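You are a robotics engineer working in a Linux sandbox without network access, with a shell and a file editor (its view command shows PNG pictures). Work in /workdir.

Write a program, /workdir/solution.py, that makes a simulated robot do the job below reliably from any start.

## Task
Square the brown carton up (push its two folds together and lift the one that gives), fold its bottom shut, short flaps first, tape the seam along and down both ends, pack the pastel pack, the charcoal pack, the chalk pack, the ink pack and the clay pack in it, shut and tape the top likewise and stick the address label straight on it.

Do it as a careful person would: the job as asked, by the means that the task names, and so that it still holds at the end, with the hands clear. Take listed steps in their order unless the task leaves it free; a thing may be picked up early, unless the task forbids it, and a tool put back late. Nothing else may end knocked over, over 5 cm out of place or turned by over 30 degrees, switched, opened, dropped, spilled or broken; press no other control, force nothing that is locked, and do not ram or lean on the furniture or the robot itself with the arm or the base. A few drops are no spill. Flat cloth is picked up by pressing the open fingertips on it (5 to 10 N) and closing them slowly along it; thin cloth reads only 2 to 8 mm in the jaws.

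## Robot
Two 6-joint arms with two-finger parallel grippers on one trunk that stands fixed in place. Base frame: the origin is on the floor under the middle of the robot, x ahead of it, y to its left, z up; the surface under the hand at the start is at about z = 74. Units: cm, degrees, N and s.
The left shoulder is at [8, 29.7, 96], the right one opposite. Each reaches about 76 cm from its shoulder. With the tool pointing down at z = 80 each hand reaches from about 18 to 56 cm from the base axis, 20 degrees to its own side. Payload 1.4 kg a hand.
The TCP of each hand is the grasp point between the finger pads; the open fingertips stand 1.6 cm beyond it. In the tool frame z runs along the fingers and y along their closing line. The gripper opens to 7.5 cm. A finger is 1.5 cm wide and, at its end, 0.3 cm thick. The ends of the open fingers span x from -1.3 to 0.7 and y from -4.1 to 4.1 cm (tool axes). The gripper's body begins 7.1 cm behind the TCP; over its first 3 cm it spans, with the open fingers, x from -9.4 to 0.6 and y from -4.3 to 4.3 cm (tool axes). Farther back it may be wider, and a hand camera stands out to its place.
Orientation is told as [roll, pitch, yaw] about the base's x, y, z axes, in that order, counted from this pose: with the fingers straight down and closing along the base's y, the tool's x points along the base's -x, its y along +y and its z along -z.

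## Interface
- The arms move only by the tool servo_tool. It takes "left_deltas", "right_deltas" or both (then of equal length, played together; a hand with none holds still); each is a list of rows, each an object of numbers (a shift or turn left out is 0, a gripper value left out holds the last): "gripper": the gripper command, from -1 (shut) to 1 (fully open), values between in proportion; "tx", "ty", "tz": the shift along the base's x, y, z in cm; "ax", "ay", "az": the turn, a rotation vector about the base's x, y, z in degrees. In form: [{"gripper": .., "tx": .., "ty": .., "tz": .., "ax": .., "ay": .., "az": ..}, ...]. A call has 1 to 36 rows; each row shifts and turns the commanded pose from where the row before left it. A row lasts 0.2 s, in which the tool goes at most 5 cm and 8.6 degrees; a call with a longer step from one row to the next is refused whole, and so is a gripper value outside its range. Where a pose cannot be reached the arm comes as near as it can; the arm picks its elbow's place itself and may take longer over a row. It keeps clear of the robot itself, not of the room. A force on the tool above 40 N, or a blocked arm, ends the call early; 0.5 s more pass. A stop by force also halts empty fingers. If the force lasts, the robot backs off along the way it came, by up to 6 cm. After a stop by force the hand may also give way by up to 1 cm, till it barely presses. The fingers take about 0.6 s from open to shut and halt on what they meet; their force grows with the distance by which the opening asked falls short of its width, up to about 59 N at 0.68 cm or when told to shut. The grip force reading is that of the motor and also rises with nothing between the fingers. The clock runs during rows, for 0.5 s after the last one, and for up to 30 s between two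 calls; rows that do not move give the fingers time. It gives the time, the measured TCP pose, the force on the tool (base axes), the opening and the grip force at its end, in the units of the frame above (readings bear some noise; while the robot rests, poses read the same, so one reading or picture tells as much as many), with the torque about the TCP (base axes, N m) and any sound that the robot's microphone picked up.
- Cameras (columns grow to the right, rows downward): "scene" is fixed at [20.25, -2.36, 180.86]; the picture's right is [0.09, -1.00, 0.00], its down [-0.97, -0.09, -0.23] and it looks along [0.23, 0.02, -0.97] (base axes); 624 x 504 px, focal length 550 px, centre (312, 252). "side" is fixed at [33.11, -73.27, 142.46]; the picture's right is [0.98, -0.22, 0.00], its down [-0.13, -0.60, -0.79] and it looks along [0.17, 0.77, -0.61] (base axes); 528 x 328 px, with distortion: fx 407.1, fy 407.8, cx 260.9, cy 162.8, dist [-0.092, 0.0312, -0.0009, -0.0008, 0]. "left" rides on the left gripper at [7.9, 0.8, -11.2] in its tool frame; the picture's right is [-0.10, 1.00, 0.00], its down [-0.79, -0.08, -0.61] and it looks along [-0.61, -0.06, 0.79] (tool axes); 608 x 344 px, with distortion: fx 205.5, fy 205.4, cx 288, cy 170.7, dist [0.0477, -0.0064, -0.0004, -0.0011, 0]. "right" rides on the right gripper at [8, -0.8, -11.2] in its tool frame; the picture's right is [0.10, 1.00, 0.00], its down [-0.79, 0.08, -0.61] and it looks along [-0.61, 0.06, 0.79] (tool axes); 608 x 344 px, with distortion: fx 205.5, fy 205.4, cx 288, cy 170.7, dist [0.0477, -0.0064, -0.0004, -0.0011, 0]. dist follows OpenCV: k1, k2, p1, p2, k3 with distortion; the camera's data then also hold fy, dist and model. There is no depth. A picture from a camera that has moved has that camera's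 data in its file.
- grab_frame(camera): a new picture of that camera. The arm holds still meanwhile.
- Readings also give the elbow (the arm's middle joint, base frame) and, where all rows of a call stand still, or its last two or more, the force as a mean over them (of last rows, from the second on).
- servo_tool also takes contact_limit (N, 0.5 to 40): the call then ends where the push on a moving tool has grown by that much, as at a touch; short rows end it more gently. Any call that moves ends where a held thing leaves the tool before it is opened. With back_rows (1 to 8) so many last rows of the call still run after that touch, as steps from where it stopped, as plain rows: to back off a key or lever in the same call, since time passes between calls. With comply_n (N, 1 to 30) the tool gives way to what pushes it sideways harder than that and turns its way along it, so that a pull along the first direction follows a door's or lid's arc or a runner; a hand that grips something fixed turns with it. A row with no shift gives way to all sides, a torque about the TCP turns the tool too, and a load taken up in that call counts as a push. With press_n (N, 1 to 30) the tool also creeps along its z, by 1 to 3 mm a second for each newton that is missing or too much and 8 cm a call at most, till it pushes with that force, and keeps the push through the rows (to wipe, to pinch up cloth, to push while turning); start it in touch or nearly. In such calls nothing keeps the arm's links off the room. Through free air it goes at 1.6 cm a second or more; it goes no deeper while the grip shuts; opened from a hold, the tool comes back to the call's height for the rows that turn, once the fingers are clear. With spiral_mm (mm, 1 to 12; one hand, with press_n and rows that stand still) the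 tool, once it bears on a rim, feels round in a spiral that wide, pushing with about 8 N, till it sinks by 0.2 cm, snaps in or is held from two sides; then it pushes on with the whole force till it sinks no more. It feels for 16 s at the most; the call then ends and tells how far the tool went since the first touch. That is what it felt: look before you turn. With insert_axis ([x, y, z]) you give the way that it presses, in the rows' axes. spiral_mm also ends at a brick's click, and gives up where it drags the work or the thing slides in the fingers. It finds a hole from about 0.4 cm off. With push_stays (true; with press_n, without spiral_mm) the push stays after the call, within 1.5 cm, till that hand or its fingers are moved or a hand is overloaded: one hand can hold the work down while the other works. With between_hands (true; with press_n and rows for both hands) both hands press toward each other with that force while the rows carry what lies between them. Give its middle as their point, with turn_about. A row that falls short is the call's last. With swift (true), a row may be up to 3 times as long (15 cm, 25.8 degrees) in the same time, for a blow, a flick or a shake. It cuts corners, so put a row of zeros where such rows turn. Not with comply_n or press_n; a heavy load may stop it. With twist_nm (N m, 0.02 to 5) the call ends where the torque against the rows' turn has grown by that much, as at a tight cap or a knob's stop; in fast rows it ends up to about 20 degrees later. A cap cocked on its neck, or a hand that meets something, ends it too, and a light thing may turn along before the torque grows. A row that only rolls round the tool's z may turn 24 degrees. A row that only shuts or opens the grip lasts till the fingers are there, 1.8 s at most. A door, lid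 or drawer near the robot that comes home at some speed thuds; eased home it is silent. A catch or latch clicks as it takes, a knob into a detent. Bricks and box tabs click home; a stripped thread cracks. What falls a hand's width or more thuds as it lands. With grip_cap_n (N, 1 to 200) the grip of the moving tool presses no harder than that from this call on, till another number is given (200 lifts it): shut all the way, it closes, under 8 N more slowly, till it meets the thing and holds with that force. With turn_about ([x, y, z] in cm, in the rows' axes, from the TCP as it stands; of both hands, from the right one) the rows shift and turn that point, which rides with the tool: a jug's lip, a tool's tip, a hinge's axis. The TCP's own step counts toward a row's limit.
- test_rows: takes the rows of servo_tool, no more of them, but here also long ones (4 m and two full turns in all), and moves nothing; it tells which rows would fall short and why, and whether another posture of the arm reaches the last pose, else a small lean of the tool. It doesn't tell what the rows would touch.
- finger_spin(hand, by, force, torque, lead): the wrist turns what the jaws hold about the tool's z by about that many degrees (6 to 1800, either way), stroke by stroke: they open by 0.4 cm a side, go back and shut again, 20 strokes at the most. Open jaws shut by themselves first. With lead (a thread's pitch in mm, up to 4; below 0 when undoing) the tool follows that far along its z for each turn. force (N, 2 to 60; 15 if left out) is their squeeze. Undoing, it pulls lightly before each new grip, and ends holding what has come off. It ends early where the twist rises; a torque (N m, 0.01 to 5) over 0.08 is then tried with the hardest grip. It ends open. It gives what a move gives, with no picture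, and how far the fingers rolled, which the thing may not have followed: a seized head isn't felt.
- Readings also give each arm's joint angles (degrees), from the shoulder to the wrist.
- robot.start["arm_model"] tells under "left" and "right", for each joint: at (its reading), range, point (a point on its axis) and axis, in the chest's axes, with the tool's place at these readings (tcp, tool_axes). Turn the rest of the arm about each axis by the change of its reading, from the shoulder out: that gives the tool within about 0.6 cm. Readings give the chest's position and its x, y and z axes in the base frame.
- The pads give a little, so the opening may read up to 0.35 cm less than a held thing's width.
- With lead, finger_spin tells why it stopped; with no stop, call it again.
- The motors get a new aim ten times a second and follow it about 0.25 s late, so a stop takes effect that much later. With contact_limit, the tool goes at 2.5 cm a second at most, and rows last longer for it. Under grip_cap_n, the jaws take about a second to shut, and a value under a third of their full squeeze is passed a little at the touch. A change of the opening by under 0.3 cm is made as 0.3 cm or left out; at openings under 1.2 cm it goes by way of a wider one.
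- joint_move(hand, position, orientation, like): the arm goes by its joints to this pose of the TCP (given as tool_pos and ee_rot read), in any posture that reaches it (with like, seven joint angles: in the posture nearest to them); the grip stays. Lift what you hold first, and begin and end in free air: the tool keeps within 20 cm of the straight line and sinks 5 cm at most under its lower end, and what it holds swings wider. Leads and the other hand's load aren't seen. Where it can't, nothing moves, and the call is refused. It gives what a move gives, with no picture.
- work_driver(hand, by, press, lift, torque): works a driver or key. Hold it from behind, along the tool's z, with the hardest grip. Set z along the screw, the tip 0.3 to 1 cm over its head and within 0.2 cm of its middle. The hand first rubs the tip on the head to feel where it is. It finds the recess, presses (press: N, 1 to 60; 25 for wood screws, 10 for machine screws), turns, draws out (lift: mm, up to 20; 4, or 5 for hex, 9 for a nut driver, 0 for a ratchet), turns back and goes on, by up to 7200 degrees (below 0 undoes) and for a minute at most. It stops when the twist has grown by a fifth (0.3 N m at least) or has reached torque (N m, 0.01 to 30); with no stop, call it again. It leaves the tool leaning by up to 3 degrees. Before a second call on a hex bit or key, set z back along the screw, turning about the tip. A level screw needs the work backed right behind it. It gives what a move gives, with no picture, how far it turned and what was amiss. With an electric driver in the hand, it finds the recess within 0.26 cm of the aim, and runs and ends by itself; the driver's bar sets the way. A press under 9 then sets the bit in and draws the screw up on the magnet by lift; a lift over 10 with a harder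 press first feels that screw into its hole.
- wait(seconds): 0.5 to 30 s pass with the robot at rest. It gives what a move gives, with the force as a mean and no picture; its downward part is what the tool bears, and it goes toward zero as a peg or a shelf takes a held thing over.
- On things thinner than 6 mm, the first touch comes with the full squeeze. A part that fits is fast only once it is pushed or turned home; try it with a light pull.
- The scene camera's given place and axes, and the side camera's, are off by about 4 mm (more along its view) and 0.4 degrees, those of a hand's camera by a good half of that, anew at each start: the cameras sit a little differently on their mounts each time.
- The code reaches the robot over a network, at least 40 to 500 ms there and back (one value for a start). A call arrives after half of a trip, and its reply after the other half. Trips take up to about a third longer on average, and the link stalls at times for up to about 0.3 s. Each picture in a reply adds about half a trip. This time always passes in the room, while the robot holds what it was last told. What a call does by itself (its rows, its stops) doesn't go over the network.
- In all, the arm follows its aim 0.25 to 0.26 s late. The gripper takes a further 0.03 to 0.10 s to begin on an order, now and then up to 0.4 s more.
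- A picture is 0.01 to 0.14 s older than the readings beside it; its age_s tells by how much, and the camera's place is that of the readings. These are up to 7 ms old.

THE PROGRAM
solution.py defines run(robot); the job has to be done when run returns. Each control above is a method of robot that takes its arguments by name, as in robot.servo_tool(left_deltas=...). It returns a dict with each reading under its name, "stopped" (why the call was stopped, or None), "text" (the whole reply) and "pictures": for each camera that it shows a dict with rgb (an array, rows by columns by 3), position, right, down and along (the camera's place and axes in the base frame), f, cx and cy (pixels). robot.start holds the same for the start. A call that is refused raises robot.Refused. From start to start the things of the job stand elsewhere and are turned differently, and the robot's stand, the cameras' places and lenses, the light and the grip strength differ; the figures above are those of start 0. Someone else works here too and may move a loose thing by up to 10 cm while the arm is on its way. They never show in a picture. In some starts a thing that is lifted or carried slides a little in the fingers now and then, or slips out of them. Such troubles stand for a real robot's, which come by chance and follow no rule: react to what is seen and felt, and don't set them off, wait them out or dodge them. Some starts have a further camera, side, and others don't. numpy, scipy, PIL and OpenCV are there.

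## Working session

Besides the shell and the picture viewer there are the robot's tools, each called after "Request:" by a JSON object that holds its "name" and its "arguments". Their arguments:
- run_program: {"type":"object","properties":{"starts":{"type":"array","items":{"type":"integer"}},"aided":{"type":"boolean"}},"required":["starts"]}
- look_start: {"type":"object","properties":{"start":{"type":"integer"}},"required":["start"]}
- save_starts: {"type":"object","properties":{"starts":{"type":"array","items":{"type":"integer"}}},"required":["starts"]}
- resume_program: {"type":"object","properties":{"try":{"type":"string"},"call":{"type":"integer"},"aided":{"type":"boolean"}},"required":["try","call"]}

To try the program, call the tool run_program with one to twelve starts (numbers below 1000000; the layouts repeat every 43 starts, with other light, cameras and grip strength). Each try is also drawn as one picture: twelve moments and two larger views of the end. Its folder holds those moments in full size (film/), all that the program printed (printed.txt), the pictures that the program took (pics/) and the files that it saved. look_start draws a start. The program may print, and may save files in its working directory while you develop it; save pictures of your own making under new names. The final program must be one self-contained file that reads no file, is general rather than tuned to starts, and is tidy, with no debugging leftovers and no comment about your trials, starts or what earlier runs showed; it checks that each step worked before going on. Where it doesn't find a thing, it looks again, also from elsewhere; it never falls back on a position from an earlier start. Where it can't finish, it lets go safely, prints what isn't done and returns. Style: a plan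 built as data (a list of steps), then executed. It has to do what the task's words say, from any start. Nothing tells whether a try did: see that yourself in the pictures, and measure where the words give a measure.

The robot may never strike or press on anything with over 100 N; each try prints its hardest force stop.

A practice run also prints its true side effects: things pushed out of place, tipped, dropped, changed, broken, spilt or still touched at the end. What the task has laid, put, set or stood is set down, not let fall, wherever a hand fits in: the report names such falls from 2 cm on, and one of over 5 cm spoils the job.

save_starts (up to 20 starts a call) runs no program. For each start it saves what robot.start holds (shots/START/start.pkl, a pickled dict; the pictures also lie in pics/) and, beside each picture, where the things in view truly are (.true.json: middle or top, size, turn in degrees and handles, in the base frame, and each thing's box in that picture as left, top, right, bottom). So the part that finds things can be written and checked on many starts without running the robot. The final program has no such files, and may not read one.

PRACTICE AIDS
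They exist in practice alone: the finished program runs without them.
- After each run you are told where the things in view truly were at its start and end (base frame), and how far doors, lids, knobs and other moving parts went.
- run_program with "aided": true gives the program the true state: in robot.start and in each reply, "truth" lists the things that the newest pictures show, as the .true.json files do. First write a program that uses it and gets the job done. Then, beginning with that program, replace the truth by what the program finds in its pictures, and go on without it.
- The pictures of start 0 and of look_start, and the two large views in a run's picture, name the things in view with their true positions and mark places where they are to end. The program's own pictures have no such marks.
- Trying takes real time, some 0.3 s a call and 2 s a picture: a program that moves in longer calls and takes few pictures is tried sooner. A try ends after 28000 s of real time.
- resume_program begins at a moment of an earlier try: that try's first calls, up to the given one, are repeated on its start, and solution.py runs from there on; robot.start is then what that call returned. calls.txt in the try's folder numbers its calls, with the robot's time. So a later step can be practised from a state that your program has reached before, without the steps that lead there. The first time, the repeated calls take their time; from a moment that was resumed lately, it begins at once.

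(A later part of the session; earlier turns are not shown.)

```bash
cd /workdir; cat parts/p6_flaps.py
```

```text
# ---------------------------------------------------------------- the flaps

FACE = vec(0.4, 0, 1.6)


def other(hand):
    return "right" if hand == "left" else "left"


def short_grip(job, depth):
    """The left hand's pose on the upright short flap at its end."""
    along, across = axes(job.places["carton"])
    rotation = frame(sin(28) * across - cos(28) * Z, -across)
    point = at_height(job.places["carton"], job.crease + 3) + HALF_LONG * along + 0.5 * across
    return backed(placing(TIP, point, rotation), (4.5 - depth) / cos(28))


def long_grip(job, depth):
    """The right hand's pose on the upright near long flap."""
    along, across = axes(job.places["carton"])
    lean = 44 - 1.3 * depth
    point = at_height(job.places["carton"], job.crease + 7.85 - depth) + (0.6 * depth - 9.7) * along - HALF_SHORT * across
    return placing(TIP, point, frame(sin(lean) * along - cos(lean) * Z, -along))


def hold_flap(job, hand, grip):
    """Holds the carton still by an upright flap."""
    if hand in job.anchors:
        return
    if not job.anchors:
        job.find("carton")
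    for _ in range(3):
        job.travel(hand, grip(job, -2), width=5, hold=1)
        if job.anchors or not job.moved("carton"):
            break
    job.line(hand, shifted(grip(job, 4.5), job.aim[hand][0] - job.pose(hand)[0]), speed=2, hold=1)
    job.settle(hand, grip(job, 4.5)[0], 0.3, 1)
    job.grip(hand, 0, grip_cap_n=200)
    dbg(job, "hold", hand, job.width(hand), "truth")
    if not 0.1 < job.width(hand) < 1:
        raise Failed("the fingers missed the flap")
    job.anchors.add(hand)


def leave_flap(job, hand, grip):
    if hand in job.anchors:
        job.grip(hand, 5)
        job.line(hand, grip(job, -2))
        job.anchors.remove(hand)


def along_crease(job, hand):
    """Tool axes with the fingers leant in from a hand's end of the carton, parallel to its long walls."""
    end = SIDE[hand] * axes(job.places["carton"])[0]
    return turn(end, -5 * (hand == "left")) @ frame(-sin(53) * end - cos(53) * Z, end)


class Bender:
    """Pushes a flap over with shut fingertips. It feels where they are, and adapts its push so that they do not slide."""

    # How far to bend, the first force, the angle by which the flap may run ahead, the fingertips' last distance from the
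    # crease, and how far the wall gives way unfelt for each newton.
    WAYS = {"left": (153, 6, 6, 5.8, 0), "right": (153, 6, 6, 5.8, 0), "far": (87, 8.3, 3, 5.3, 0.15), "near": (87, 8.3, 3, 5.3, 0.06)}

    def __init__(self, job, name):
        self.job, self.name, self.short, self.hand = job, name, name in SIDE, {"far": "left", "near": "right"}.get(name, name)
        self.until, self.force, self.lead, self.last_radius, self.give = self.WAYS[name]
        self.give = self.give if job.crease == BOTTOM_UP else min(self.give, 0.05)
        self.along, self.across = axes(job.places["carton"])
        self.end = SIDE[self.hand] * self.along
        self.out, self.edge = (self.end, self.across) if self.short else (SIDE[self.hand] * self.across, self.end)
        self.hinge = at_height(job.places["carton"], job.crease)
        self.hinge += HALF_LONG * self.out if self.short else HALF_SHORT * self.out + 0.8 * self.end + 0.35 * Z
        self.angle, self.farther, self.aside, self.drift = job.flaps[name], 0, 0, 0 * Z

    def flap(self, angle):
        return cos(angle) * Z - sin(angle) * self.out

    def crease(self, angle, force):
        return self.hinge + self.drift - self.give * force * cos(angle) * self.out

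    def radius(self, angle):
        return np.interp(angle, (25, 70), (5.8 if self.short else 5.6, self.last_radius))

    def contact(self, angle):
        """The tool's axes, and the spot of it that touches."""
        if not self.short:
            return along_crease(self.job, self.hand), FACE
        lean, spin = np.interp(angle, (0, 60, 80, 100, 130, 160), (28, 34, 38, 40, 28, 12)), np.interp(angle, (15, 60), (0, 90))
        rotation = turn(self.along, -10) @ frame(-sin(lean) * self.end - cos(lean) * Z, sin(spin) * self.end - cos(spin) * self.across)
        return rotation, vec(0.4 * sin(spin), 0, 1.6)

    def aim(self, angle, force=0, off=0, held_as=None):
        rotation, spot = self.contact(angle if held_as is None else held_as)
        point = self.crease(angle, force) + self.aside * self.edge
        point += (self.radius(angle) + self.farther) * self.flap(angle) - (0.3 + off) * self.flap(angle + 90)
        return bearing(self.hand, spot, point, rotation, force * self.flap(angle + 90))

    def feel(self, goal, force):
        """The flap's angle, and how far the fingertips are from the crease and from their place along it."""
        arm = self.job.spot(self.hand, self.contact(goal)[1]) + 0.3 * self.flap(goal + 90) - self.crease(goal, force)
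        return goal + wrap(np.degrees(np.arctan2(-arm @ self.out, arm[2])) - goal), np.hypot(arm @ self.out, arm[2]), arm @ self.edge

    def bend(self, backing, drift):
        """Bends the flap step by step, and tells whether it got there.

        The other hand takes the push: backing gives its aim for a level force, and drift how far the carton has given way.
        """
        job, hand, force, before = self.job, self.hand, self.force, self.aim(self.angle, off=2.7)
        job.travel(hand, before, width=0, hold=1)
        job.settle(hand, before[0], 0.3, 1)
        lag = (job.aim[hand][0] - before[0]) * self.short
        self.farther, self.aside = lag @ self.flap(self.angle), lag @ self.edge
        steps = [(self.angle, 0), (self.angle + 15, 0.6 * force), (self.angle + 23, force)]
        for _ in range(24):
            job.follow({hand: [self.aim(*step) for step in steps], other(hand): [backing(push * cos(angle)) for angle, push in steps]},
                       speed=1.2, spin=5)
            self.drift, goal = drift(), steps[-1][0]
            self.angle, reach, off = self.feel(goal, force)
            dbg(job, self.name, round(goal), round(self.angle), reach, off, force, self.farther, self.drift @ self.out, *["truth"] * (not self.short))
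            if not 2.8 < reach < 7.7 or not self.short and self.angle > goal + 20 and reach > 6.3:
                break
            job.flaps[self.name] = max(job.flaps[self.name], 0.62 * self.angle - 3)
            if self.angle > self.until:
                return True
            force = np.clip(force + 0.12 * (goal + self.lead - self.angle), 3, 13)
            self.farther = np.clip(self.farther + 0.45 * (self.radius(self.angle) - reach), -1.2, 1.4 if self.short else 0.8)
            self.aside = np.clip(self.aside - 0.5 * off, -1.5, 1.5) * self.short
            steps = [(min(self.angle + 10, self.until + 7), force)]
        return False

    def bend_against_pinch(self):
        job, anchor = self.job, other(self.hand)
        rest, origin = job.aim[anchor], job.pose(anchor)[0]
        bent = self.bend(lambda push: pushing(anchor, rest, 0 * Z, 0.6 * push * self.out), lambda: (job.pose(anchor)[0] - origin) * (1, 1, 0))
        job.line(anchor, rest)
        return bent

    def finish(self, bent):
        """Holds the bent flap till its crease has set, and lets it spring back."""
        job = self.job
        if not bent:
            here = job.pose(self.hand)
            job.line(self.hand, here, shifted(here, 4 * Z), shifted(here, self.out + 9 * Z), speed=2)
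            raise Failed(f"the fingers slid off the {self.name} flap")
        job.wait(3 if self.short else 5)
        dbg(job, "bent", vec(*self.feel(self.angle, 0)), "truth")
        self.farther = self.aside = 0
        steps = [(at, off) for at, off in ((130, 0), (100, 0), (75, 1), (55, 2.5)) if at < self.angle] + [(30, 5)]
        job.line(self.hand, *[self.aim(at, off=off, held_as=self.angle) for at, off in steps], speed=2)
        job.note("carton", job.places["carton"])


def fold(job, name):
    """Folds a flap while the other hand holds an upright one. A short flap is bent far in, and springs back to level."""
    hand = "right" if name == "right" else "left"
    hold_flap(job, other(hand), long_grip if hand == "left" else short_grip)
    leave_flap(job, hand, short_grip)
    bender = Bender(job, name)
    bender.finish(bender.bend_against_pinch())


def behind_wall(job, force=0, off=0, up=0):
    """The aim with which the left hand's shut fingers back the far wall at its crease."""
    along, across = axes(job.places["carton"])
    point = at_height(job.places["carton"], job.crease - 2 + up) + 0.8 * along + (HALF_SHORT + 1.4 + off) * across
    return bearing("left", FACE, point, along_crease(job, "left"), -force * (across + 0.25 * Z))


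def fold_last(job):
    """Folds the near long flap while the left hand backs the far wall."""
    if not job.anchors:
        job.find("carton")
    for _ in range(3):
        job.travel("left", behind_wall(job, 0, 2.5, 4), width=0, hold=1)
        if not job.moved("carton"):
            break
    job.line("left", behind_wall(job, 0, 2.5), hold=1, speed=1.5)
    job.settle("left", behind_wall(job, 0, 2.5)[0], 0.3, 1)
    job.line("left", behind_wall(job), behind_wall(job, 1.5), speed=1, hold=1)
    leave_flap(job, "right", long_grip)
    bender, origin = Bender(job, "near"), job.spot("left", FACE)
    bent = bender.bend(lambda push: behind_wall(job, 0.75 * push), lambda: (job.spot("left", FACE) - origin) @ bender.out * bender.out)
    job.line("left", behind_wall(job), behind_wall(job, 0, 3), behind_wall(job, 0, 3, 6))
    bender.finish(bent)


# ---------------------------------------------------------------- moving the carton between two fingertips

PIVOT_Z = 82.6


class Clamp:
    """Holds the carton with shut fingertips on the middles of its end walls, or of its sides.

    Fingers that lean by 42 degrees or less get a hold on the card; flatter ones reach farther, but slide.
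    """

    def __init__(self, job, z, lean, roll, force, swing=10, sideways=False):
        self.job, self.z, self.lean, self.roll, self.force, self.swing, self.sideways = job, z, lean, roll, force, swing, sideways

    def axis(self, place, limit=(0, 180)):
        return axes((0, 0, np.clip(place[2] - 90 * self.sideways, *limit)))[0]

    def pose(self, hand, place, off=0, up=0):
        side, half = SIDE[hand], HALF_SHORT if self.sideways else HALF_LONG
        facing = self.axis(place, vec(69, 111) + 11 * side)
        rotation = turn(facing, -self.swing) @ leaning(heading(-side * facing), self.lean, -self.roll * side)
        return placing(TIP, at_height(place, self.z + up) + (half + 0.5 + off) * side * self.axis(place), rotation)

    def reaches(self, *places):
        rooms = [self.job.room(hand, [self.pose(hand, place, off) for place in places for off in (0, 2.5)], 0, ("carton", *PACKS)) for hand in SIDE]
        return all(joints > 0 and gap > -0.5 for joints, gap in rooms)

    def carry(self, places, up=0, share=1, speed=1, spin=4, hold=1):
        self.job.follow({hand: [pushing(hand, self.pose(hand, place, 0, up), TIP, 0.45 * Z * (up > 1) - share * self.force * side * self.axis(place))
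                                for place in places] for hand, side in SIDE.items()}, speed, spin, hold=hold)

    def take(self):
        job = self.job
        for _ in range(3):
            for hand in SIDE:
                job.travel(hand, self.pose(hand, job.places["carton"], 2.5), width=0, hold=1)
            if not job.moved("carton"):
                break
        place = job.places["carton"][:3]
        for hand in SIDE:
            job.settle(hand, self.pose(hand, place, 2.5)[0], 0.25, 1)
        for share in (0, 1):
            self.carry([place], share=share, hold=share)
        return place

    def leave(self, place):
        self.job.follow({hand: [self.pose(hand, place, off, up) for off, up in ((0, 0), (2.5, 0), (3, 3))] for hand in SIDE}, speed=1.5)
        self.job.note("carton", place)


def choose_clamp(job, place, goal):
    """A hold that brings the carton to a goal, or else as far towards it as can be, and that place."""
    z, lean, force = job.crease - 2.5, np.interp(job.work[0], (41, 43.5), (50, 56)), 5.5 if job.crease == BOTTOM_UP else 8
    for share in (1, 0.6, 0.3):
        to = place + share * (goal - place)
        for swing in (10, 25, 40, -10):
            for fits, clamp in ((max(place[2], to[2]) < 120, Clamp(job, z, 42, 70, force, swing)),
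                                (min(place[2], to[2]) > 120, Clamp(job, z, 42, 70, force, swing, True)), (True, Clamp(job, z, lean, 10, force, swing))):
                if fits and clamp.reaches(place, to):
                    return clamp, to
    raise Failed("the carton is out of reach")


def astray(place, goal):
    """How far a place is from a goal, in shares of what does no harm."""
    return max(norm((place - goal)[:2]) / 2.5, abs(place[2] - goal[2]) / 5)


def steer(job, yaw, slack=1):
    """Slides and turns the carton to the work place, unless it is near enough. The fingers lead it by as much as it trails."""
    goal = vec(*job.work, yaw)
    for passes in range(5):
        place = job.find("carton")[:3]
        if astray(place, goal) < slack + 0.2 * passes:
            return
        clamp, to = choose_clamp(job, place, goal)
        aim, ahead = clamp.take(), to
        for _ in range(4):
            clamp.carry(np.linspace(aim, ahead, int(astray(aim, ahead) / 3) + 2)[1:], speed=1.2, hold=2)
            job.note("carton", ahead)
            job.seek(job.view(), "carton")
            place, aim = job.places["carton"][:3], ahead
            ahead = to + np.clip(aim + 0.8 * (to - place) - to, (-2.5, -2.5, -16), (2.5, 2.5, 16))
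            dbg(job, "steer", clamp.lean, clamp.sideways, clamp.swing, to, aim, place)
            if astray(place, to) < 0.5 or not clamp.reaches(ahead):
                break
        clamp.leave((aim + place) / 2)
    raise Failed("the carton would not follow the fingers")


def turn_over(job):
    """Lifts the carton by its ends, below its middle, so that its shut end swings down."""
    steer(job, 90, 1.8)
    x, clamp = max(min(job.work[0], 40), job.front + 9), Clamp(job, PIVOT_Z, 42, 70, 7, 20)
    goal = vec(x - 1, max(job.work[1], 1.5 * (x - 40)), 90)
    clamp.carry(np.linspace(clamp.take(), goal, 4)[1:], hold=0)
    for clamp.swing, hold in ((20, 1), (-20, 3), (0, 1)):
        clamp.carry([goal], 7.4, spin=5, hold=hold)
    dbg(job, "hung", "truth")
    clamp.carry([goal], -0.3, speed=0.8)
    job.crease, job.flaps = UPRIGHT, dict.fromkeys(FLAPS, 0)
    clamp.leave(goal)
    job.find("carton")
```

```bash
cd /workdir; cat parts/p7_tape.py
```

```text
# ---------------------------------------------------------------- the tape gun; a grasp is the hand's pose in the gun's axes

PLAIN = (vec(1.5, 0, -0.8), DOWN)
REVERSED = (vec(5, 0, -0.8), turn(Y, -25) @ np.diag([1.0, -1.0, -1.0]))
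GUN_BALLS = np.array([(*ROLL, 5.5), (23.3, -3, 1.3, 1.8), (23.3, -3, -1.3, 1.8), (19.5, 0, 0, 2.7)] + [(x, 0, 0, 1.5) for x in (-5, -2, 1, 4)])


def gun_grip(place, grasp, up=0):
    return compose((at_height(place, GUN_Z + up), turn(Z, place[2])), grasp)


def in_hand(grasp, points):
    return (points - grasp[0]) @ grasp[1]


def carrying(pose, grasp, weight=4.5, force=0 * Z):
    """The aim that makes up for the gun's weight and pushes its roller with a force."""
    loads = ((GUN_WEIGHT_AT, weight * Z), (ROLLER, force))
    q = sum(inverse("right", *pushing("right", pose, in_hand(grasp, spot), load))[0] for spot, load in loads) - inverse("right", *pose)[0]
    return forward("right", np.clip(q, JOINT_LOW + 1, JOINT_HIGH - 1))[:2]


def take_gun(job, grasp):
    job.find("gun")
    for _ in range(3):
        known = job.places["gun"]
        job.travel("right", gun_grip(known, grasp, 6), width=6, hold=2)
        if not job.seek(job.view("right"), "gun"):
            job.seek(job.view(), "gun")
        if norm((job.places["gun"] - known)[:2]) < 2.5:
            break
    over, pose = (gun_grip(job.places["gun"], grasp, up) for up in (4, 0))
    if margin("right", over, pose) < 0:
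        over, pose = (gun_grip((*job.places["gun"][:2], known[2]), grasp, up) for up in (4, 0))
    job.line("right", over, hold=1)
    job.settle("right", over[0], 0.3, 1)
    job.shift("right", -4 * Z, speed=1.5, hold=1)
    job.settle("right", pose[0], 0.25)
    job.grip("right", 0, grip_cap_n=200)
    dbg(job, "gun taken", job.width("right"), "truth")
    if not 1.7 < job.width("right") < 2.7:
        raise Failed("the fingers missed the gun's handle")
    job.forget("gun")
    job.grasp = grasp
    job.hold("right", "gun", np.c_[in_hand(grasp, GUN_BALLS[:, :3]), GUN_BALLS[:, 3]])
    job.line("right", *[carrying(shifted(pose, up * Z), grasp) for up in (2.5, 7)], speed=1.5)
    dbg(job, "lifted", "gun")


def put_gun(job, place):
    job.travel("right", carrying(gun_grip(place, job.grasp, 7), job.grasp))
    job.line("right", carrying(gun_grip(place, job.grasp, 2.5), job.grasp), speed=1.5)
    job.line("right", gun_grip(place, job.grasp, 0.2), speed=0.6, hold=1)
    job.grip("right", 6)
    job.hold("right", None)
    job.note("gun", place)
    job.line("right", gun_grip(place, job.grasp, 7))


def choose_gun_place(job):
    """A place beside the work where the gun lies turned so far that the hand can take it either way round."""
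    def cost(place):
        centres = on(place, GUN_BALLS[:, :3], GUN_Z)
        gap = min((block_distance(job.solids[name], centres) - GUN_BALLS[:, 3]).min() for name in ("cloth", "feeder"))
        gap = min(gap, (norm(centres[:, :2] - job.work) - GUN_BALLS[:, 3]).min() - 16, centres[0, 0] - job.front - 4, place[0] - job.front,
                  *[(block_distance(solid, centres) - GUN_BALLS[:, 3]).min() - 2.5 for solid in (job.solids["carton"], lying)])
        return 0.1 * norm((place - job.places["gun home"]) * (1, 1, 0.3)) + 3 * max(0, 3 - gap)

    def strain(place):
        rooms = [job.room("right", [gun_grip(place, grasp, up) for up in (0, 8)], 6, ("table", "gun")) for grasp in (PLAIN, REVERSED)]
        return sum(0.5 * max(0, 14 - joints) + 3 * max(0, 1.5 - gap) for joints, gap in rooms)

    best, least, lying = None, np.inf, block(lying_spot(job) - 6 * Y, (12.5, 12, 16))
    places = [vec(x, y, yaw) for x in range(20, 54, 2) for y in range(-52, -24, 2) for yaw in range(25, 95, 7)]
    for value, place in sorted(((cost(place), place) for place in places), key=lambda item: item[0]):
        if value < least and value + strain(place) < least:
            best, least = place, value + strain(place)
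    dbg(job, "gun place", best, least, cost(best))
    return best


def turn_gun(job):
    """Lays the gun so that the hand can take it the way that taping needs."""
    job.places["gun rest"] = choose_gun_place(job)
    take_gun(job, PLAIN)
    put_gun(job, job.places["gun rest"])


def return_gun(job):
    home = job.places["gun home"]
    take_gun(job, PLAIN)
    put_gun(job, home)
    job.park("right")
    error = job.find("gun") - home
    if norm(error[:2]) > 3 or abs(wrap(error[2])) > 15:
        raise Failed("the gun is not back at its place")


def seam_pose(job, up, s=7.8):
    along = axes(job.places["carton"])[0]
    return placing(FACE, at_height(job.places["carton"], job.crease + LID + up) + s * along, frame(-sin(40) * along - cos(40) * Z, along))


def hold_seam(job):
    """Presses both long flaps flat with the open fingers of the left hand."""
    for _ in range(3):
        job.travel("left", seam_pose(job, 8), width=OPEN, hold=1)
        if not job.moved("carton"):
            break
    job.line("left", seam_pose(job, 4.5), hold=1)
    job.settle("left", seam_pose(job, 4.5)[0])
    correction = 0 * Z
    for up, force, width in ((3, 5, OPEN), (2, 9, OPEN), (1, 13, OPEN), (0.3, 17, OPEN), (0, 17, 6.2), (0, 17, 5)):
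        job.line("left", pushing("left", shifted(seam_pose(job, up), correction), FACE, -force * Z), width=width, speed=1)
        error = job.pose("left")[0] - seam_pose(job, up)[0]
        correction -= 0.6 * error * (1, 1, 0)
        dbg(job, "seam", error @ np.array([*axes(job.places["carton"]), Z]).T, "truth")
        if norm(error[:2]) > 2.5 or error[2] < -2:
            raise Failed("the fingers slid off the long flaps")
    brown, count = job.view().share([footprint(job.places["carton"], (6, 9), job.crease + LID)], "brown")
    dbg(job, "lid", 100 * brown, count)
    if error[2] > 1.5 or min(job.flaps.values()) < 90 and count > 100 and brown < 0.94:
        raise Failed("a long flap stayed open")


class Roller:
    """Guides the gun's roller in the plane of the seam: s along it from the carton's middle, up from the lid."""

    def __init__(self, job):
        self.job, self.aside = job, 0
        self.origin = at_height(job.places["carton"], job.crease + LID)
        self.along, self.across = axes(job.places["carton"])

    def aim(self, s, up, tilt, ahead=0, lift=0):
        point = self.origin + s * self.along + up * Z + self.aside * self.across
        gun = placing(ROLLER, point, frame(-self.across, -cos(tilt) * self.along - sin(tilt) * Z))
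        return carrying(compose(gun, REVERSED), REVERSED, 2.5, ahead * self.along + lift * Z)

    def go(self, *steps, speed=0.8):
        """Goes through steps of (s, up, the gun's tilt, force ahead, force up), and tells where the roller is."""
        self.job.line("right", *[self.aim(*step) for step in steps], speed=speed, spin=4)
        at = self.job.spot("right", in_hand(REVERSED, ROLLER)) - self.origin
        self.aside = np.clip(self.aside - 0.5 * at @ self.across, -2.5, 2.5)
        dbg(self.job, "roller", vec(*steps[-1]), vec(at @ self.along, at[2], at @ self.across), "roller")
        return at @ self.along, at[2]


def tape_up_first_end(job, roller):
    job.travel("right", roller.aim(-17.5, -2.5, 70), hold=2)
    low = -8.7 - roller.go((-17, -2.5, 70))[1]
    wall, up = roller.go((-16, low, 70), (-12.6, low, 70, 3), (-12.6, low, 70, 7))
    for height in np.arange(up + 2, 5, 1.2):
        s, up = roller.go((wall, height, 70, 5 if up < -2.5 else 3.5, 3))
        if s > wall + 1:
            break
    roller.go((wall + 2.2, 1.2, 68, 0, -1), (wall + 2.2, 1.2, 68, 0, -5))
    for s in np.linspace(wall + 2.2, -4.5, 4)[1:]:
        if roller.go((s, 1.2, 66, 0.5, -5))[0] < s - 3:
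            raise Failed("the roller did not get over the first edge")


def anchor_pose(job, up, aside=2.5):
    return placing(TIP, on(job.places["carton"], (-3, -aside, 0.4 + up), job.crease + LID), leaning(268, 62, -60))


def tape_down_second_end(job, roller):
    job.line("left", seam_pose(job, 0.3), seam_pose(job, 3, 10), seam_pose(job, 4, 15), speed=1.5)
    job.shift("left", vec(3, 14, 0))
    for s in (-1, 2.5, 6):
        roller.go((s, 1.2, 60 - 2 * s, 0.5, -5))
    job.travel("left", anchor_pose(job, 3), width=0, hold=1)
    job.settle("left", anchor_pose(job, 3)[0], 0.3, 1)
    job.line("left", anchor_pose(job, 0), pushing("left", anchor_pose(job, 0), TIP, -18 * Z), speed=0.9)
    edge, level = roller.go((7, 1.2, 38, 0, -5))
    for goal in np.arange(7.8, 17, 0.8):
        s, up = roller.go((goal, 1.2, 38, 0, -5))
        if up < level - 1:
            break
        edge = s
    for up in (-0.7, 0, 0.7):
        if roller.go((edge + 1.6, level + up, 38))[1] > level - 2.8:
            break
    for up, force in ((-2.1, 4), (-2.1, 9), (-3.5, 10), (-5.2, 10), (-6.8, 10)):
        if roller.go((edge + 0.9, level + up, 38, -force))[1] > level - 0.8:
            raise Failed("the roller slipped back over the edge")
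    roller.go((edge + 0.9, -5.5, 55, -7))
    roller.go((edge + 2.5, -5, 57))
    dbg(job, "cut", "truth")
    job.line("left", anchor_pose(job, 0), anchor_pose(job, 3, 6), speed=2)
    dbg(job, "anchor off", "truth")
    job.travel("left", ASIDE)
    dbg(job, "aside", "truth")
    roller.go((edge + 3, 4, 50), (edge - 3, 8, 45), speed=2)
    dbg(job, "gun off", "truth")


def tape(job):
    take_gun(job, REVERSED)
    job.find("carton")
    hold_seam(job)
    flaps, job.flaps = job.flaps, dict.fromkeys(FLAPS, 90)
    job.note("carton", job.places["carton"])
    job.moved("carton")
    roller = Roller(job)
    try:
        tape_up_first_end(job, roller)
    except Failed:
        job.flaps = flaps
        raise
    tape_down_second_end(job, roller)
    put_gun(job, job.places["gun rest"])
    job.find("carton")


def contrast(view, centre, along, across):
    """How far the colour of a spot differs from the card on both sides of it; nothing is known of a hidden spot."""
    tones = []
    for aside in (0, -5, 5):
        seen = view.outline([centre + aside * across + np.array([(0.6 * a * along + b * across) for a in (-1, 1) for b in (-1, 1)])]) > 0
        seen &= view.colours != HIDDEN
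        tones.append(np.log(np.median(view.rgb[seen], 0) + 4) if seen.sum() > 5 else np.full(3, np.nan))
    return norm(tones[0] - (tones[1] + tones[2]) / 2)


def check_tape(job):
    """Looks along the seam, and with the hands' cameras down both ends."""
    place, clamp = job.find("carton"), Clamp(job, job.crease + 2, 56, 0, 0)
    (along, across), top, found = axes(place), at_height(place, job.crease + LID), {}
    for hand, side in SIDE.items():
        job.travel(hand, clamp.pose(hand, place, 4), width=0, hold=1)
        view = job.view(hand)
        found[f"{hand} end"] = [contrast(view, top + side * HALF_LONG * along - down * Z, Z, across) for down in (1.8, 3, 4.2)]
        dbg(job, hand, vec(*[100 * contrast(view, top + side * HALF_LONG * along - down * Z, Z, across) for down in range(1, 10)]).round())
    view = job.view()
    found["seam"] = [contrast(view, top + s * along, along, across) for s in range(-9, 10, 2)]
    dbg(job, "tape", 100 * vec(*found["seam"]))
    for name, contrasts in found.items():
        if np.any(np.array(contrasts) < 0.1):
            raise Failed(f"the tape does not cover the {name}", back=3)
```

```bash
cd /workdir; cat parts/p8_packs.py parts/p9_plan.py
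```

```text
# ---------------------------------------------------------------- the packs

PAD = vec(-0.3, 0, 0.9)
# Two stacks in the middle, clear of the short flaps' swing: how far across, the height of what is beneath, and the turn.
BERTHS = {"pastel": (3.7, 74.8, 0), "charcoal": (-3.7, 74.8, 0), "chalk": (-3.7, 77, 0), "ink": (3.7, 77.2, 0), "clay": (-3, 79.8, 90)}


def pack_pose(top, yaw, pitch=0, roll=0):
    return placing(PAD, top - Z, turn(Z, yaw) @ turn(X, roll) @ turn(Y, -pitch) @ DOWN)


def pack_opening(name):
    return min(PACKS[name][1][1] + 2.6, OPEN)


def pack_grasp(job, name, place):
    """The most upright (yaw, pitch, roll) with which the left hand can take a pack, if there is one."""
    top = at_height(place, TABLE + PACKS[name][1][2])
    grasps = [(place[2] + flip, pitch, roll) for pitch in (0, 5, -5, 10, -10, 15, -15) for roll in (0, 5, -5, 10, -10) for flip in (0, 180)]
    for grasp in sorted(grasps, key=lambda g: abs(g[1]) + 2 * abs(g[2])):
        pose = pack_pose(top, *grasp)
        joints, gap = job.room("left", [pose, backed(pose, 5)], pack_opening(name), (name, "table"))
        if joints > 4 and gap > 0.4:
            return grasp
    return None


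def drag_ways(job, name, near):
    """Shifts that bring a pack out of the way, and into easy reach if it has to come near; the best first."""
    place, size, ways = job.places[name], PACKS[name][1], []
    for x in np.arange(job.front + 7, 70, 2):
        for y in range(12, 44, 2):
            way, reach = vec(x - place[0], y - place[1], 0), norm(vec(x, y) - arm_base("left")[:2])
            if 24 < reach < (51 if near else 64) and norm(way) > 2 and norm(footprint(place + way, size)[:, :2] - job.work).min() > 16:
                swept = [footprint(place + f * way, size) for f in np.linspace(0.2, 1, 7)]
                on_way, at_end = job.gap(np.vstack(swept), name), job.gap(swept[-1], name)
                if at_end > 0.5:
                    ways.append((norm(way) + 0.7 * max(0, reach - 47) + 8 * max(0, 3 - at_end) + 12 * max(0, 1 - on_way), *way))
    return [vec(*way[1:]) for way in sorted(ways)[:80]]


def plan_drag(job, name, near):
    """The pose with the shut fingertips on a pack's top, and the way to draw it.

    Best are steep fingers, which do not slide, on the rear of the top, where they do not tip it.
    """
    place, size = job.places[name], PACKS[name][1]
    outward, ways = heading(at_height(place, 0) - arm_base("left")), drag_ways(job, name, near)
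    for leans, rear, gap in (((10, 20, 30, 39), 1, 1.5), ((30, 36, 41), 0.4, 1), ((20, 30, 36, 41), 0, 0.3), ((60, 66), 1, 0.3)):
        rotations = np.array([leaning(outward + aside, lean, roll) for lean in leans for aside in (0, 25, -25, 60) for roll in (0, 60, -60, 105, -105)])
        for way in ways:
            rim = ((size[:2] / 2 - 0.9) / (abs(unit(way) @ turn(Z, place[2])[:, :2]) + 1e-6)).min()
            heel = at_height(place, TABLE + size[2]) - rear * rim * unit(way)
            points = heel + np.array([2.5 * Z, *np.linspace(0 * Z, way, 6)])[:, None] - rotations @ TIP
            q, margins = inverse("left", points, np.broadcast_to(rotations, (*points.shape, 3)))
            free = (margins.min(0) > 1.5) & (job.clearance("left", q, 0, (name, "table", *PACKS) if gap < 1 else (name, "table"), other=False).min(0) > gap)
            if free.any() and (not near or pack_grasp(job, name, place + way)):
                return placing(TIP, heel, rotations[free.argmax()]), way
    raise Failed(f"the {name} pack cannot be drawn near")


def drag(job, name, near=True):
    place, (start, way) = job.places[name], plan_drag(job, name, near)
    job.travel("left", shifted(start, 2.5 * Z), width=0, hold=1)
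    if job.seek_near(name) > 1.5:
        return
    start = shifted(start, (job.places[name] - place) * (1, 1, 0))
    job.line("left", shifted(job.aim["left"], start[0] + 1.5 * Z - job.pose("left")[0]), speed=1, hold=1)
    job.settle("left", start[0] + 1.5 * Z, 0.25, 1)
    lag = (job.aim["left"][0] - job.pose("left")[0]) * (1, 1, 0)
    job.line("left", shifted(start, lag), pushing("left", shifted(start, lag), TIP, -5 * Z), speed=0.6, hold=1)
    dbg(job, "drag", name, place, way, np.degrees(np.arccos(-start[1][2, 2])), turn_between(DOWN, start[1]))
    level = job.spot("left", TIP)[2]
    for share in np.linspace(0, 1, int(norm(way) / 4) + 2)[1:]:
        job.line("left", pushing("left", shifted(start, share * way), TIP, 2.5 * unit(way) - 5 * Z), speed=1.2)
        if abs(job.spot("left", TIP)[2] - level) > 0.8:
            break
    job.line("left", job.pose("left"), shifted(job.pose("left"), 4 * Z), speed=1.5, hold=1)
    dbg(job, "dragged", name, job.spot("left", TIP), "slide")
    job.note(name, place + way)
    job.seek_near(name)


def clear_work_place(job):
    """Draws aside the packs that lie where the carton is to stand, or behind that."""
    for name in PACKS:
        for _ in range(3):
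            if job.places[name][1] < job.work[1] + 9.5 or norm(footprint(job.places[name], PACKS[name][1])[:, :2] - job.work).min() < 12.5:
                drag(job, name, near=False)


def seize(job, name):
    """Takes a pack from the table, having looked at it from close by."""
    size, pose = PACKS[name][1], None
    for _ in range(8):
        grasp = pack_grasp(job, name, job.places[name])
        if grasp is None:
            pose = drag(job, name)
            continue
        looked, pose = pose, pack_pose(at_height(job.places[name], TABLE + size[2]), *grasp)
        if looked and norm(looked[0] - pose[0]) < 1.5 and norm(turn_between(looked[1], pose[1])) < 20:
            break
        job.travel("left", backed(pose, 4.5), width=pack_opening(name), hold=2)
        job.seek_near(name)
    else:
        raise Failed(f"the {name} pack cannot be reached")
    over = backed(pose, 2.8)
    job.line("left", shifted(over, job.aim["left"][0] - job.pose("left")[0]), speed=1.5, hold=1)
    job.settle("left", over[0], 0.2)
    job.shift("left", pose[0] - over[0], speed=0.6, hold=1)
    job.settle("left", pose[0], 0.35, 1)
    job.grip("left", 0, grip_cap_n=12)
    if abs(job.width("left") - size[1]) > 0.5:
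        raise Failed(f"the fingers missed the {name} pack")
    place = find_pack(job.view("left"), name, around(job.places[name], 6))
    point, rotation = job.pose("left")
    offset = 0 if place is None else (at_height(place, point[2]) - point - rotation @ PAD) @ unit(rotation[:, 0] * (1, 1, 0))
    dbg(job, "seized", name, grasp, job.width("left"), offset, "pack")
    job.forget(name)
    job.hold("left", name, np.array([(x * size[0], 0, size[2] / 2, 2.8) for x in (-0.25, 0.25)]))
    job.pack_taken_at = pose
    job.line("left", backed(job.aim["left"], 5), speed=2)
    return np.clip(offset, -1, 1)


def put_pack_back(job):
    name, pose = job.held["left"], job.pack_taken_at
    job.travel("left", backed(pose, 6), hold=1)
    job.line("left", backed(pose, 2), backed(pose, -0.1), speed=0.7, hold=1)
    job.grip("left", pack_opening(name))
    job.hold("left", None)
    job.note(name, job.places[name])
    job.line("left", backed(pose, 6))


def reachable(pose):
    """The pose, tipped away from the left shoulder as far as the arm needs to reach it."""
    axis = np.cross(pose[0] - arm_base("left"), Z)
    tipped = [placing(PAD, pose[0] + pose[1] @ PAD, turn(axis, angle) @ pose[1]) for angle in range(0, 40, 2)]
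    return next((option for option in tipped if margin("left", option) > 3), tipped[-1])


def stow(job, name, offset):
    """Lowers the pack in the hand to its berth. The hand's body goes in first, then its camera."""
    size, (aside, floor, twist) = PACKS[name][1], BERTHS[name]
    top, roll = floor + size[2], 0 if twist else 10 * np.sign(aside)

    def pose(s, b, z, rolled=0):
        place = job.places["carton"]
        along, across = axes(place)
        return reachable(pack_pose(at_height(place, z) + s * along + b * across, place[2] + twist - 180, 0, rolled))

    entry, s = ((0, aside), 0) if twist else ((1.5, 0.3 * aside), np.clip(-offset, -0.8, 0.4))
    for _ in range(3):
        job.travel("left", pose(*entry, 94.5 + size[2]), hold=1)
        if not job.moved("carton"):
            break
    job.line("left", pose(*entry, 91), pose(*entry, 86.5), speed=2, hold=1)
    job.settle("left", pose(*entry, 86.5)[0], 0.3, 1)
    lag = (job.aim["left"][0] - job.pose("left")[0]) * (1, 1, 0)
    way = [] if twist else [pose(*entry, 84.2), pose(-0.8, entry[1], 83.6), pose(s, aside, max(82, top + 1.3), roll)]
    way.append(pose(s, aside, top + 1.2, roll))
    job.line("left", *[shifted(step, lag) for step in way], speed=1.2, spin=5, hold=1)
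    job.settle("left", way[-1][0], 0.3, 1)
    job.shift("left", -1.5 * Z, speed=0.7, hold=1)
    high = job.pose("left")[0][2] - way[-1][0][2] + 1.2
    dbg(job, "stowed", name, high, job.force("left"), "pack")
    if high < 1.8:
        job.grip("left", size[1] + 0.9)
        job.hold("left", None)
    out = backed((job.pose("left")[0], way[-1][1]), 3.2)
    job.line("left", out, *([] if twist else [pose(-0.3, entry[1], max(84, top + 3.5))]), pose(*entry, 87), pose(*entry, 97), speed=2)
    if high >= 1.8:
        raise Failed("the hand did not get down into the carton")


def pack(job, name):
    job.find(name)
    job.find("carton")
    stow(job, name, seize(job, name))
    job.travel("left", ASIDE)
    carton = job.find("carton")
    place = find_pack(job.view(), name, around(carton, 9), BERTHS[name][1])
    dbg(job, "berth", name, None if place is None else (at_height(place, 0) - at_height(carton, 0)) @ np.array(axes(carton)).T, "pack")
    job.places[name] = place


# ---------------------------------------------------------------- the label

LABEL_YAW, LABEL_ASIDE = 80, -2.8


def label_pose(edge, yaw, depth, pitch, skew):
    """The pose that holds a label so deep from the middle of its near edge, with the hand skewed in the label's plane."""
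    ahead = turn(Z, yaw) @ X
    rotation = frame(cos(pitch) * ahead - sin(pitch) * Z, -Z) @ turn(Z, 90) @ turn(Y, skew)
    return placing(0.8 * Z, edge + (depth - 0.8) * ahead, rotation)


def take_label(job):
    """Draws the label off its feeder by the end that stands over. Tells the hand's skew."""
    place = job.find("label")
    edge, ahead = on(place, (-LABEL[0] / 2, 0, 0), LABEL_Z), turn(Z, place[2]) @ X
    lid = on(job.places["carton"], (-LABEL[0] / 2, 0, 2), UPRIGHT)

    def mark(skew):
        poses = [label_pose(edge, place[2], depth, 28, skew) for depth in (-2, 1.7)]
        joints, gap = job.room("right", poses, 4.5, ("feeder",))
        return min(joints, margin("right", label_pose(lid, LABEL_YAW, 1.7, 30, skew)), 12) + 3 * min(gap, 2) - 0.1 * abs(skew)

    skew = max(range(-35, 36, 5), key=mark)
    before, at = (label_pose(edge, place[2], depth, 28, skew) for depth in (-2, 1.7))
    job.travel("right", before, width=4.5, hold=1)
    job.settle("right", before[0])
    job.shift("right", at[0] - before[0], speed=1, hold=1)
    job.settle("right", at[0])
    job.grip("right", 0, grip_cap_n=200)
    job.line("right", shifted(at, 9 * (Z - ahead)), speed=1, hold=1)
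    job.hold("right", "label", np.array([(x, 0, z, 1.5) for x in (-2.5, 2.5) for z in (3, 7, 10)]))
    dbg(job, "label taken", skew, mark(skew), job.width("right"), "label")
    return skew


def stick_label(job):
    skew = take_label(job)
    place, top = job.find("carton"), UPRIGHT + LID
    along, across = axes(place)
    centre = at_height(place, top) + LABEL_ASIDE * across

    def held(s, up):
        return label_pose(centre + s * along + up * Z, place[2], 1.7, 30, skew)

    def finger(s, up, b=0):
        return placing(TIP, centre + s * along + b * across + up * Z, leaning(-60, 40))

    def press(s, b=0):
        job.line("left", finger(s, 1.5, b), speed=1.5)
        job.line("left", finger(s, 0, b), pushing("left", finger(s, 0, b), TIP, -8 * Z), speed=1, hold=3)

    job.travel("right", held(-3.5, 10), hold=1)
    job.settle("right", held(-3.5, 10)[0])
    job.line("right", held(-3.5, 6.5), held(-5.2, 3.5), held(-5.7, 1.2), speed=1, hold=1)
    job.settle("right", held(-5.7, 1.2)[0], 0.3, 1)
    job.hold("right", None)
    dbg(job, "label down", "label")
    job.travel("left", finger(4, 4), width=0, hold=1)
    press(4)
    job.line("right", held(-5.7, 1.8), width=1.6, hold=3)
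    job.line("right", held(-8.5, 2.2), speed=0.6)
    job.line("right", held(-12.5, 3), held(-16, 6), speed=1.5)
    job.line("left", finger(4, 2))
    for s, b in ((1.3, 0), (-1.3, 0), (-4, 0)):
        press(s, b)
        job.line("left", finger(s, 2, b))
    job.line("left", finger(-4, 8))
    job.park(*SIDE)
    dbg(job, "label stuck", find_label(job.view(), top, place), "label")


# ---------------------------------------------------------------- the plan

PLAN = [
    ("look round", survey),
    *[(f"learn where the {hand} hand is", calibrate, hand) for hand in SIDE],
    ("clear the work place", clear_work_place),
    ("lay the gun ready", turn_gun),
    ("square the carton up", square),
    ("stand it bottom up", stand_up),
    *[(f"fold the bottom's {name} short flap", fold, name) for name in ("right", "left")],
    ("fold the bottom's far long flap", fold, "far"),
    ("fold the bottom's near long flap", fold_last),
    ("turn the bottom to the gun", steer, TAPING_YAW),
    ("tape the bottom", tape),
    ("turn the carton back", steer, 90),
    ("check the bottom's tape", check_tape),
    ("turn it over", turn_over),
    *[(f"pack the {name} pack", pack, name) for name in PACKS],
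    *[(f"fold the top's {name} short flap", fold, name) for name in ("right", "left")],
    ("fold the top's far long flap", fold, "far"),
    ("fold the top's near long flap", fold_last),
    ("turn the top to the gun", steer, TAPING_YAW),
    ("tape the top", tape),
    ("turn the top to the label", steer, LABEL_YAW),
    ("check the top's tape", check_tape),
    ("stick the label on", stick_label),
    ("put the gun back", return_gun),
]


def let_go(job):
    """Eases every push, puts down what the hands carry, and draws them back."""
    job.follow({hand: [job.pose(hand)] for hand in SIDE}, speed=1.5, may_stop=True)
    job.anchors.clear()
    for hand in SIDE:
        if job.width(hand) < 1 and job.held[hand] != "label":
            job.hold(hand, None)
        if job.width(hand) > 0.1 and not job.held[hand]:
            job.grip(hand, min(job.width(hand) + 2, OPEN))
        if norm(job.aim[hand][0] - PARKED[hand][0]) > 3:
            job.line(hand, backed(job.aim[hand], 3), shifted(backed(job.aim[hand], 4), 5 * Z), speed=2, may_stop=True)
    if job.held["right"] == "gun":
        put_gun(job, job.places["gun rest"])
    if job.held["left"]:
        put_pack_back(job)
    job.park(*SIDE)


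def attempt(job, words, step, *arguments):
    """Runs a step. Where it goes wrong, it tells the trouble."""
    try:
        step(job, *arguments)
    except Exception as trouble:
        dbg(job, "trouble")
        print(f"Could not {words}: {trouble}")
        return trouble
    return None


def execute(job, number=0):
    """Goes through the plan, with three tries for each step. Tells what is not done."""
    tries, undone = [0] * len(PLAN), []
    while number < len(PLAN):
        dbg(job, "step", number)
        trouble = attempt(job, *PLAN[number])
        if trouble is None:
            dbg(job, "done", number)
            number += 1
            continue
        for _ in range(2):
            if attempt(job, "let go", let_go) is None:
                break
        tries[number] += 1
        back = getattr(trouble, "back", 0)
        if tries[number] < 3:
            number -= back
        else:
            last = number + 1 if back or number == len(PLAN) - 1 else len(PLAN) - ("gun rest" in job.places)
            undone += [words for words, *_ in PLAN[number:last]]
            number = last
    return undone


def run(robot):
    undone = execute(Job(robot))
    print("Not done: " + "; ".join(undone) if undone else "The carton is packed, taped and labelled.")
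```

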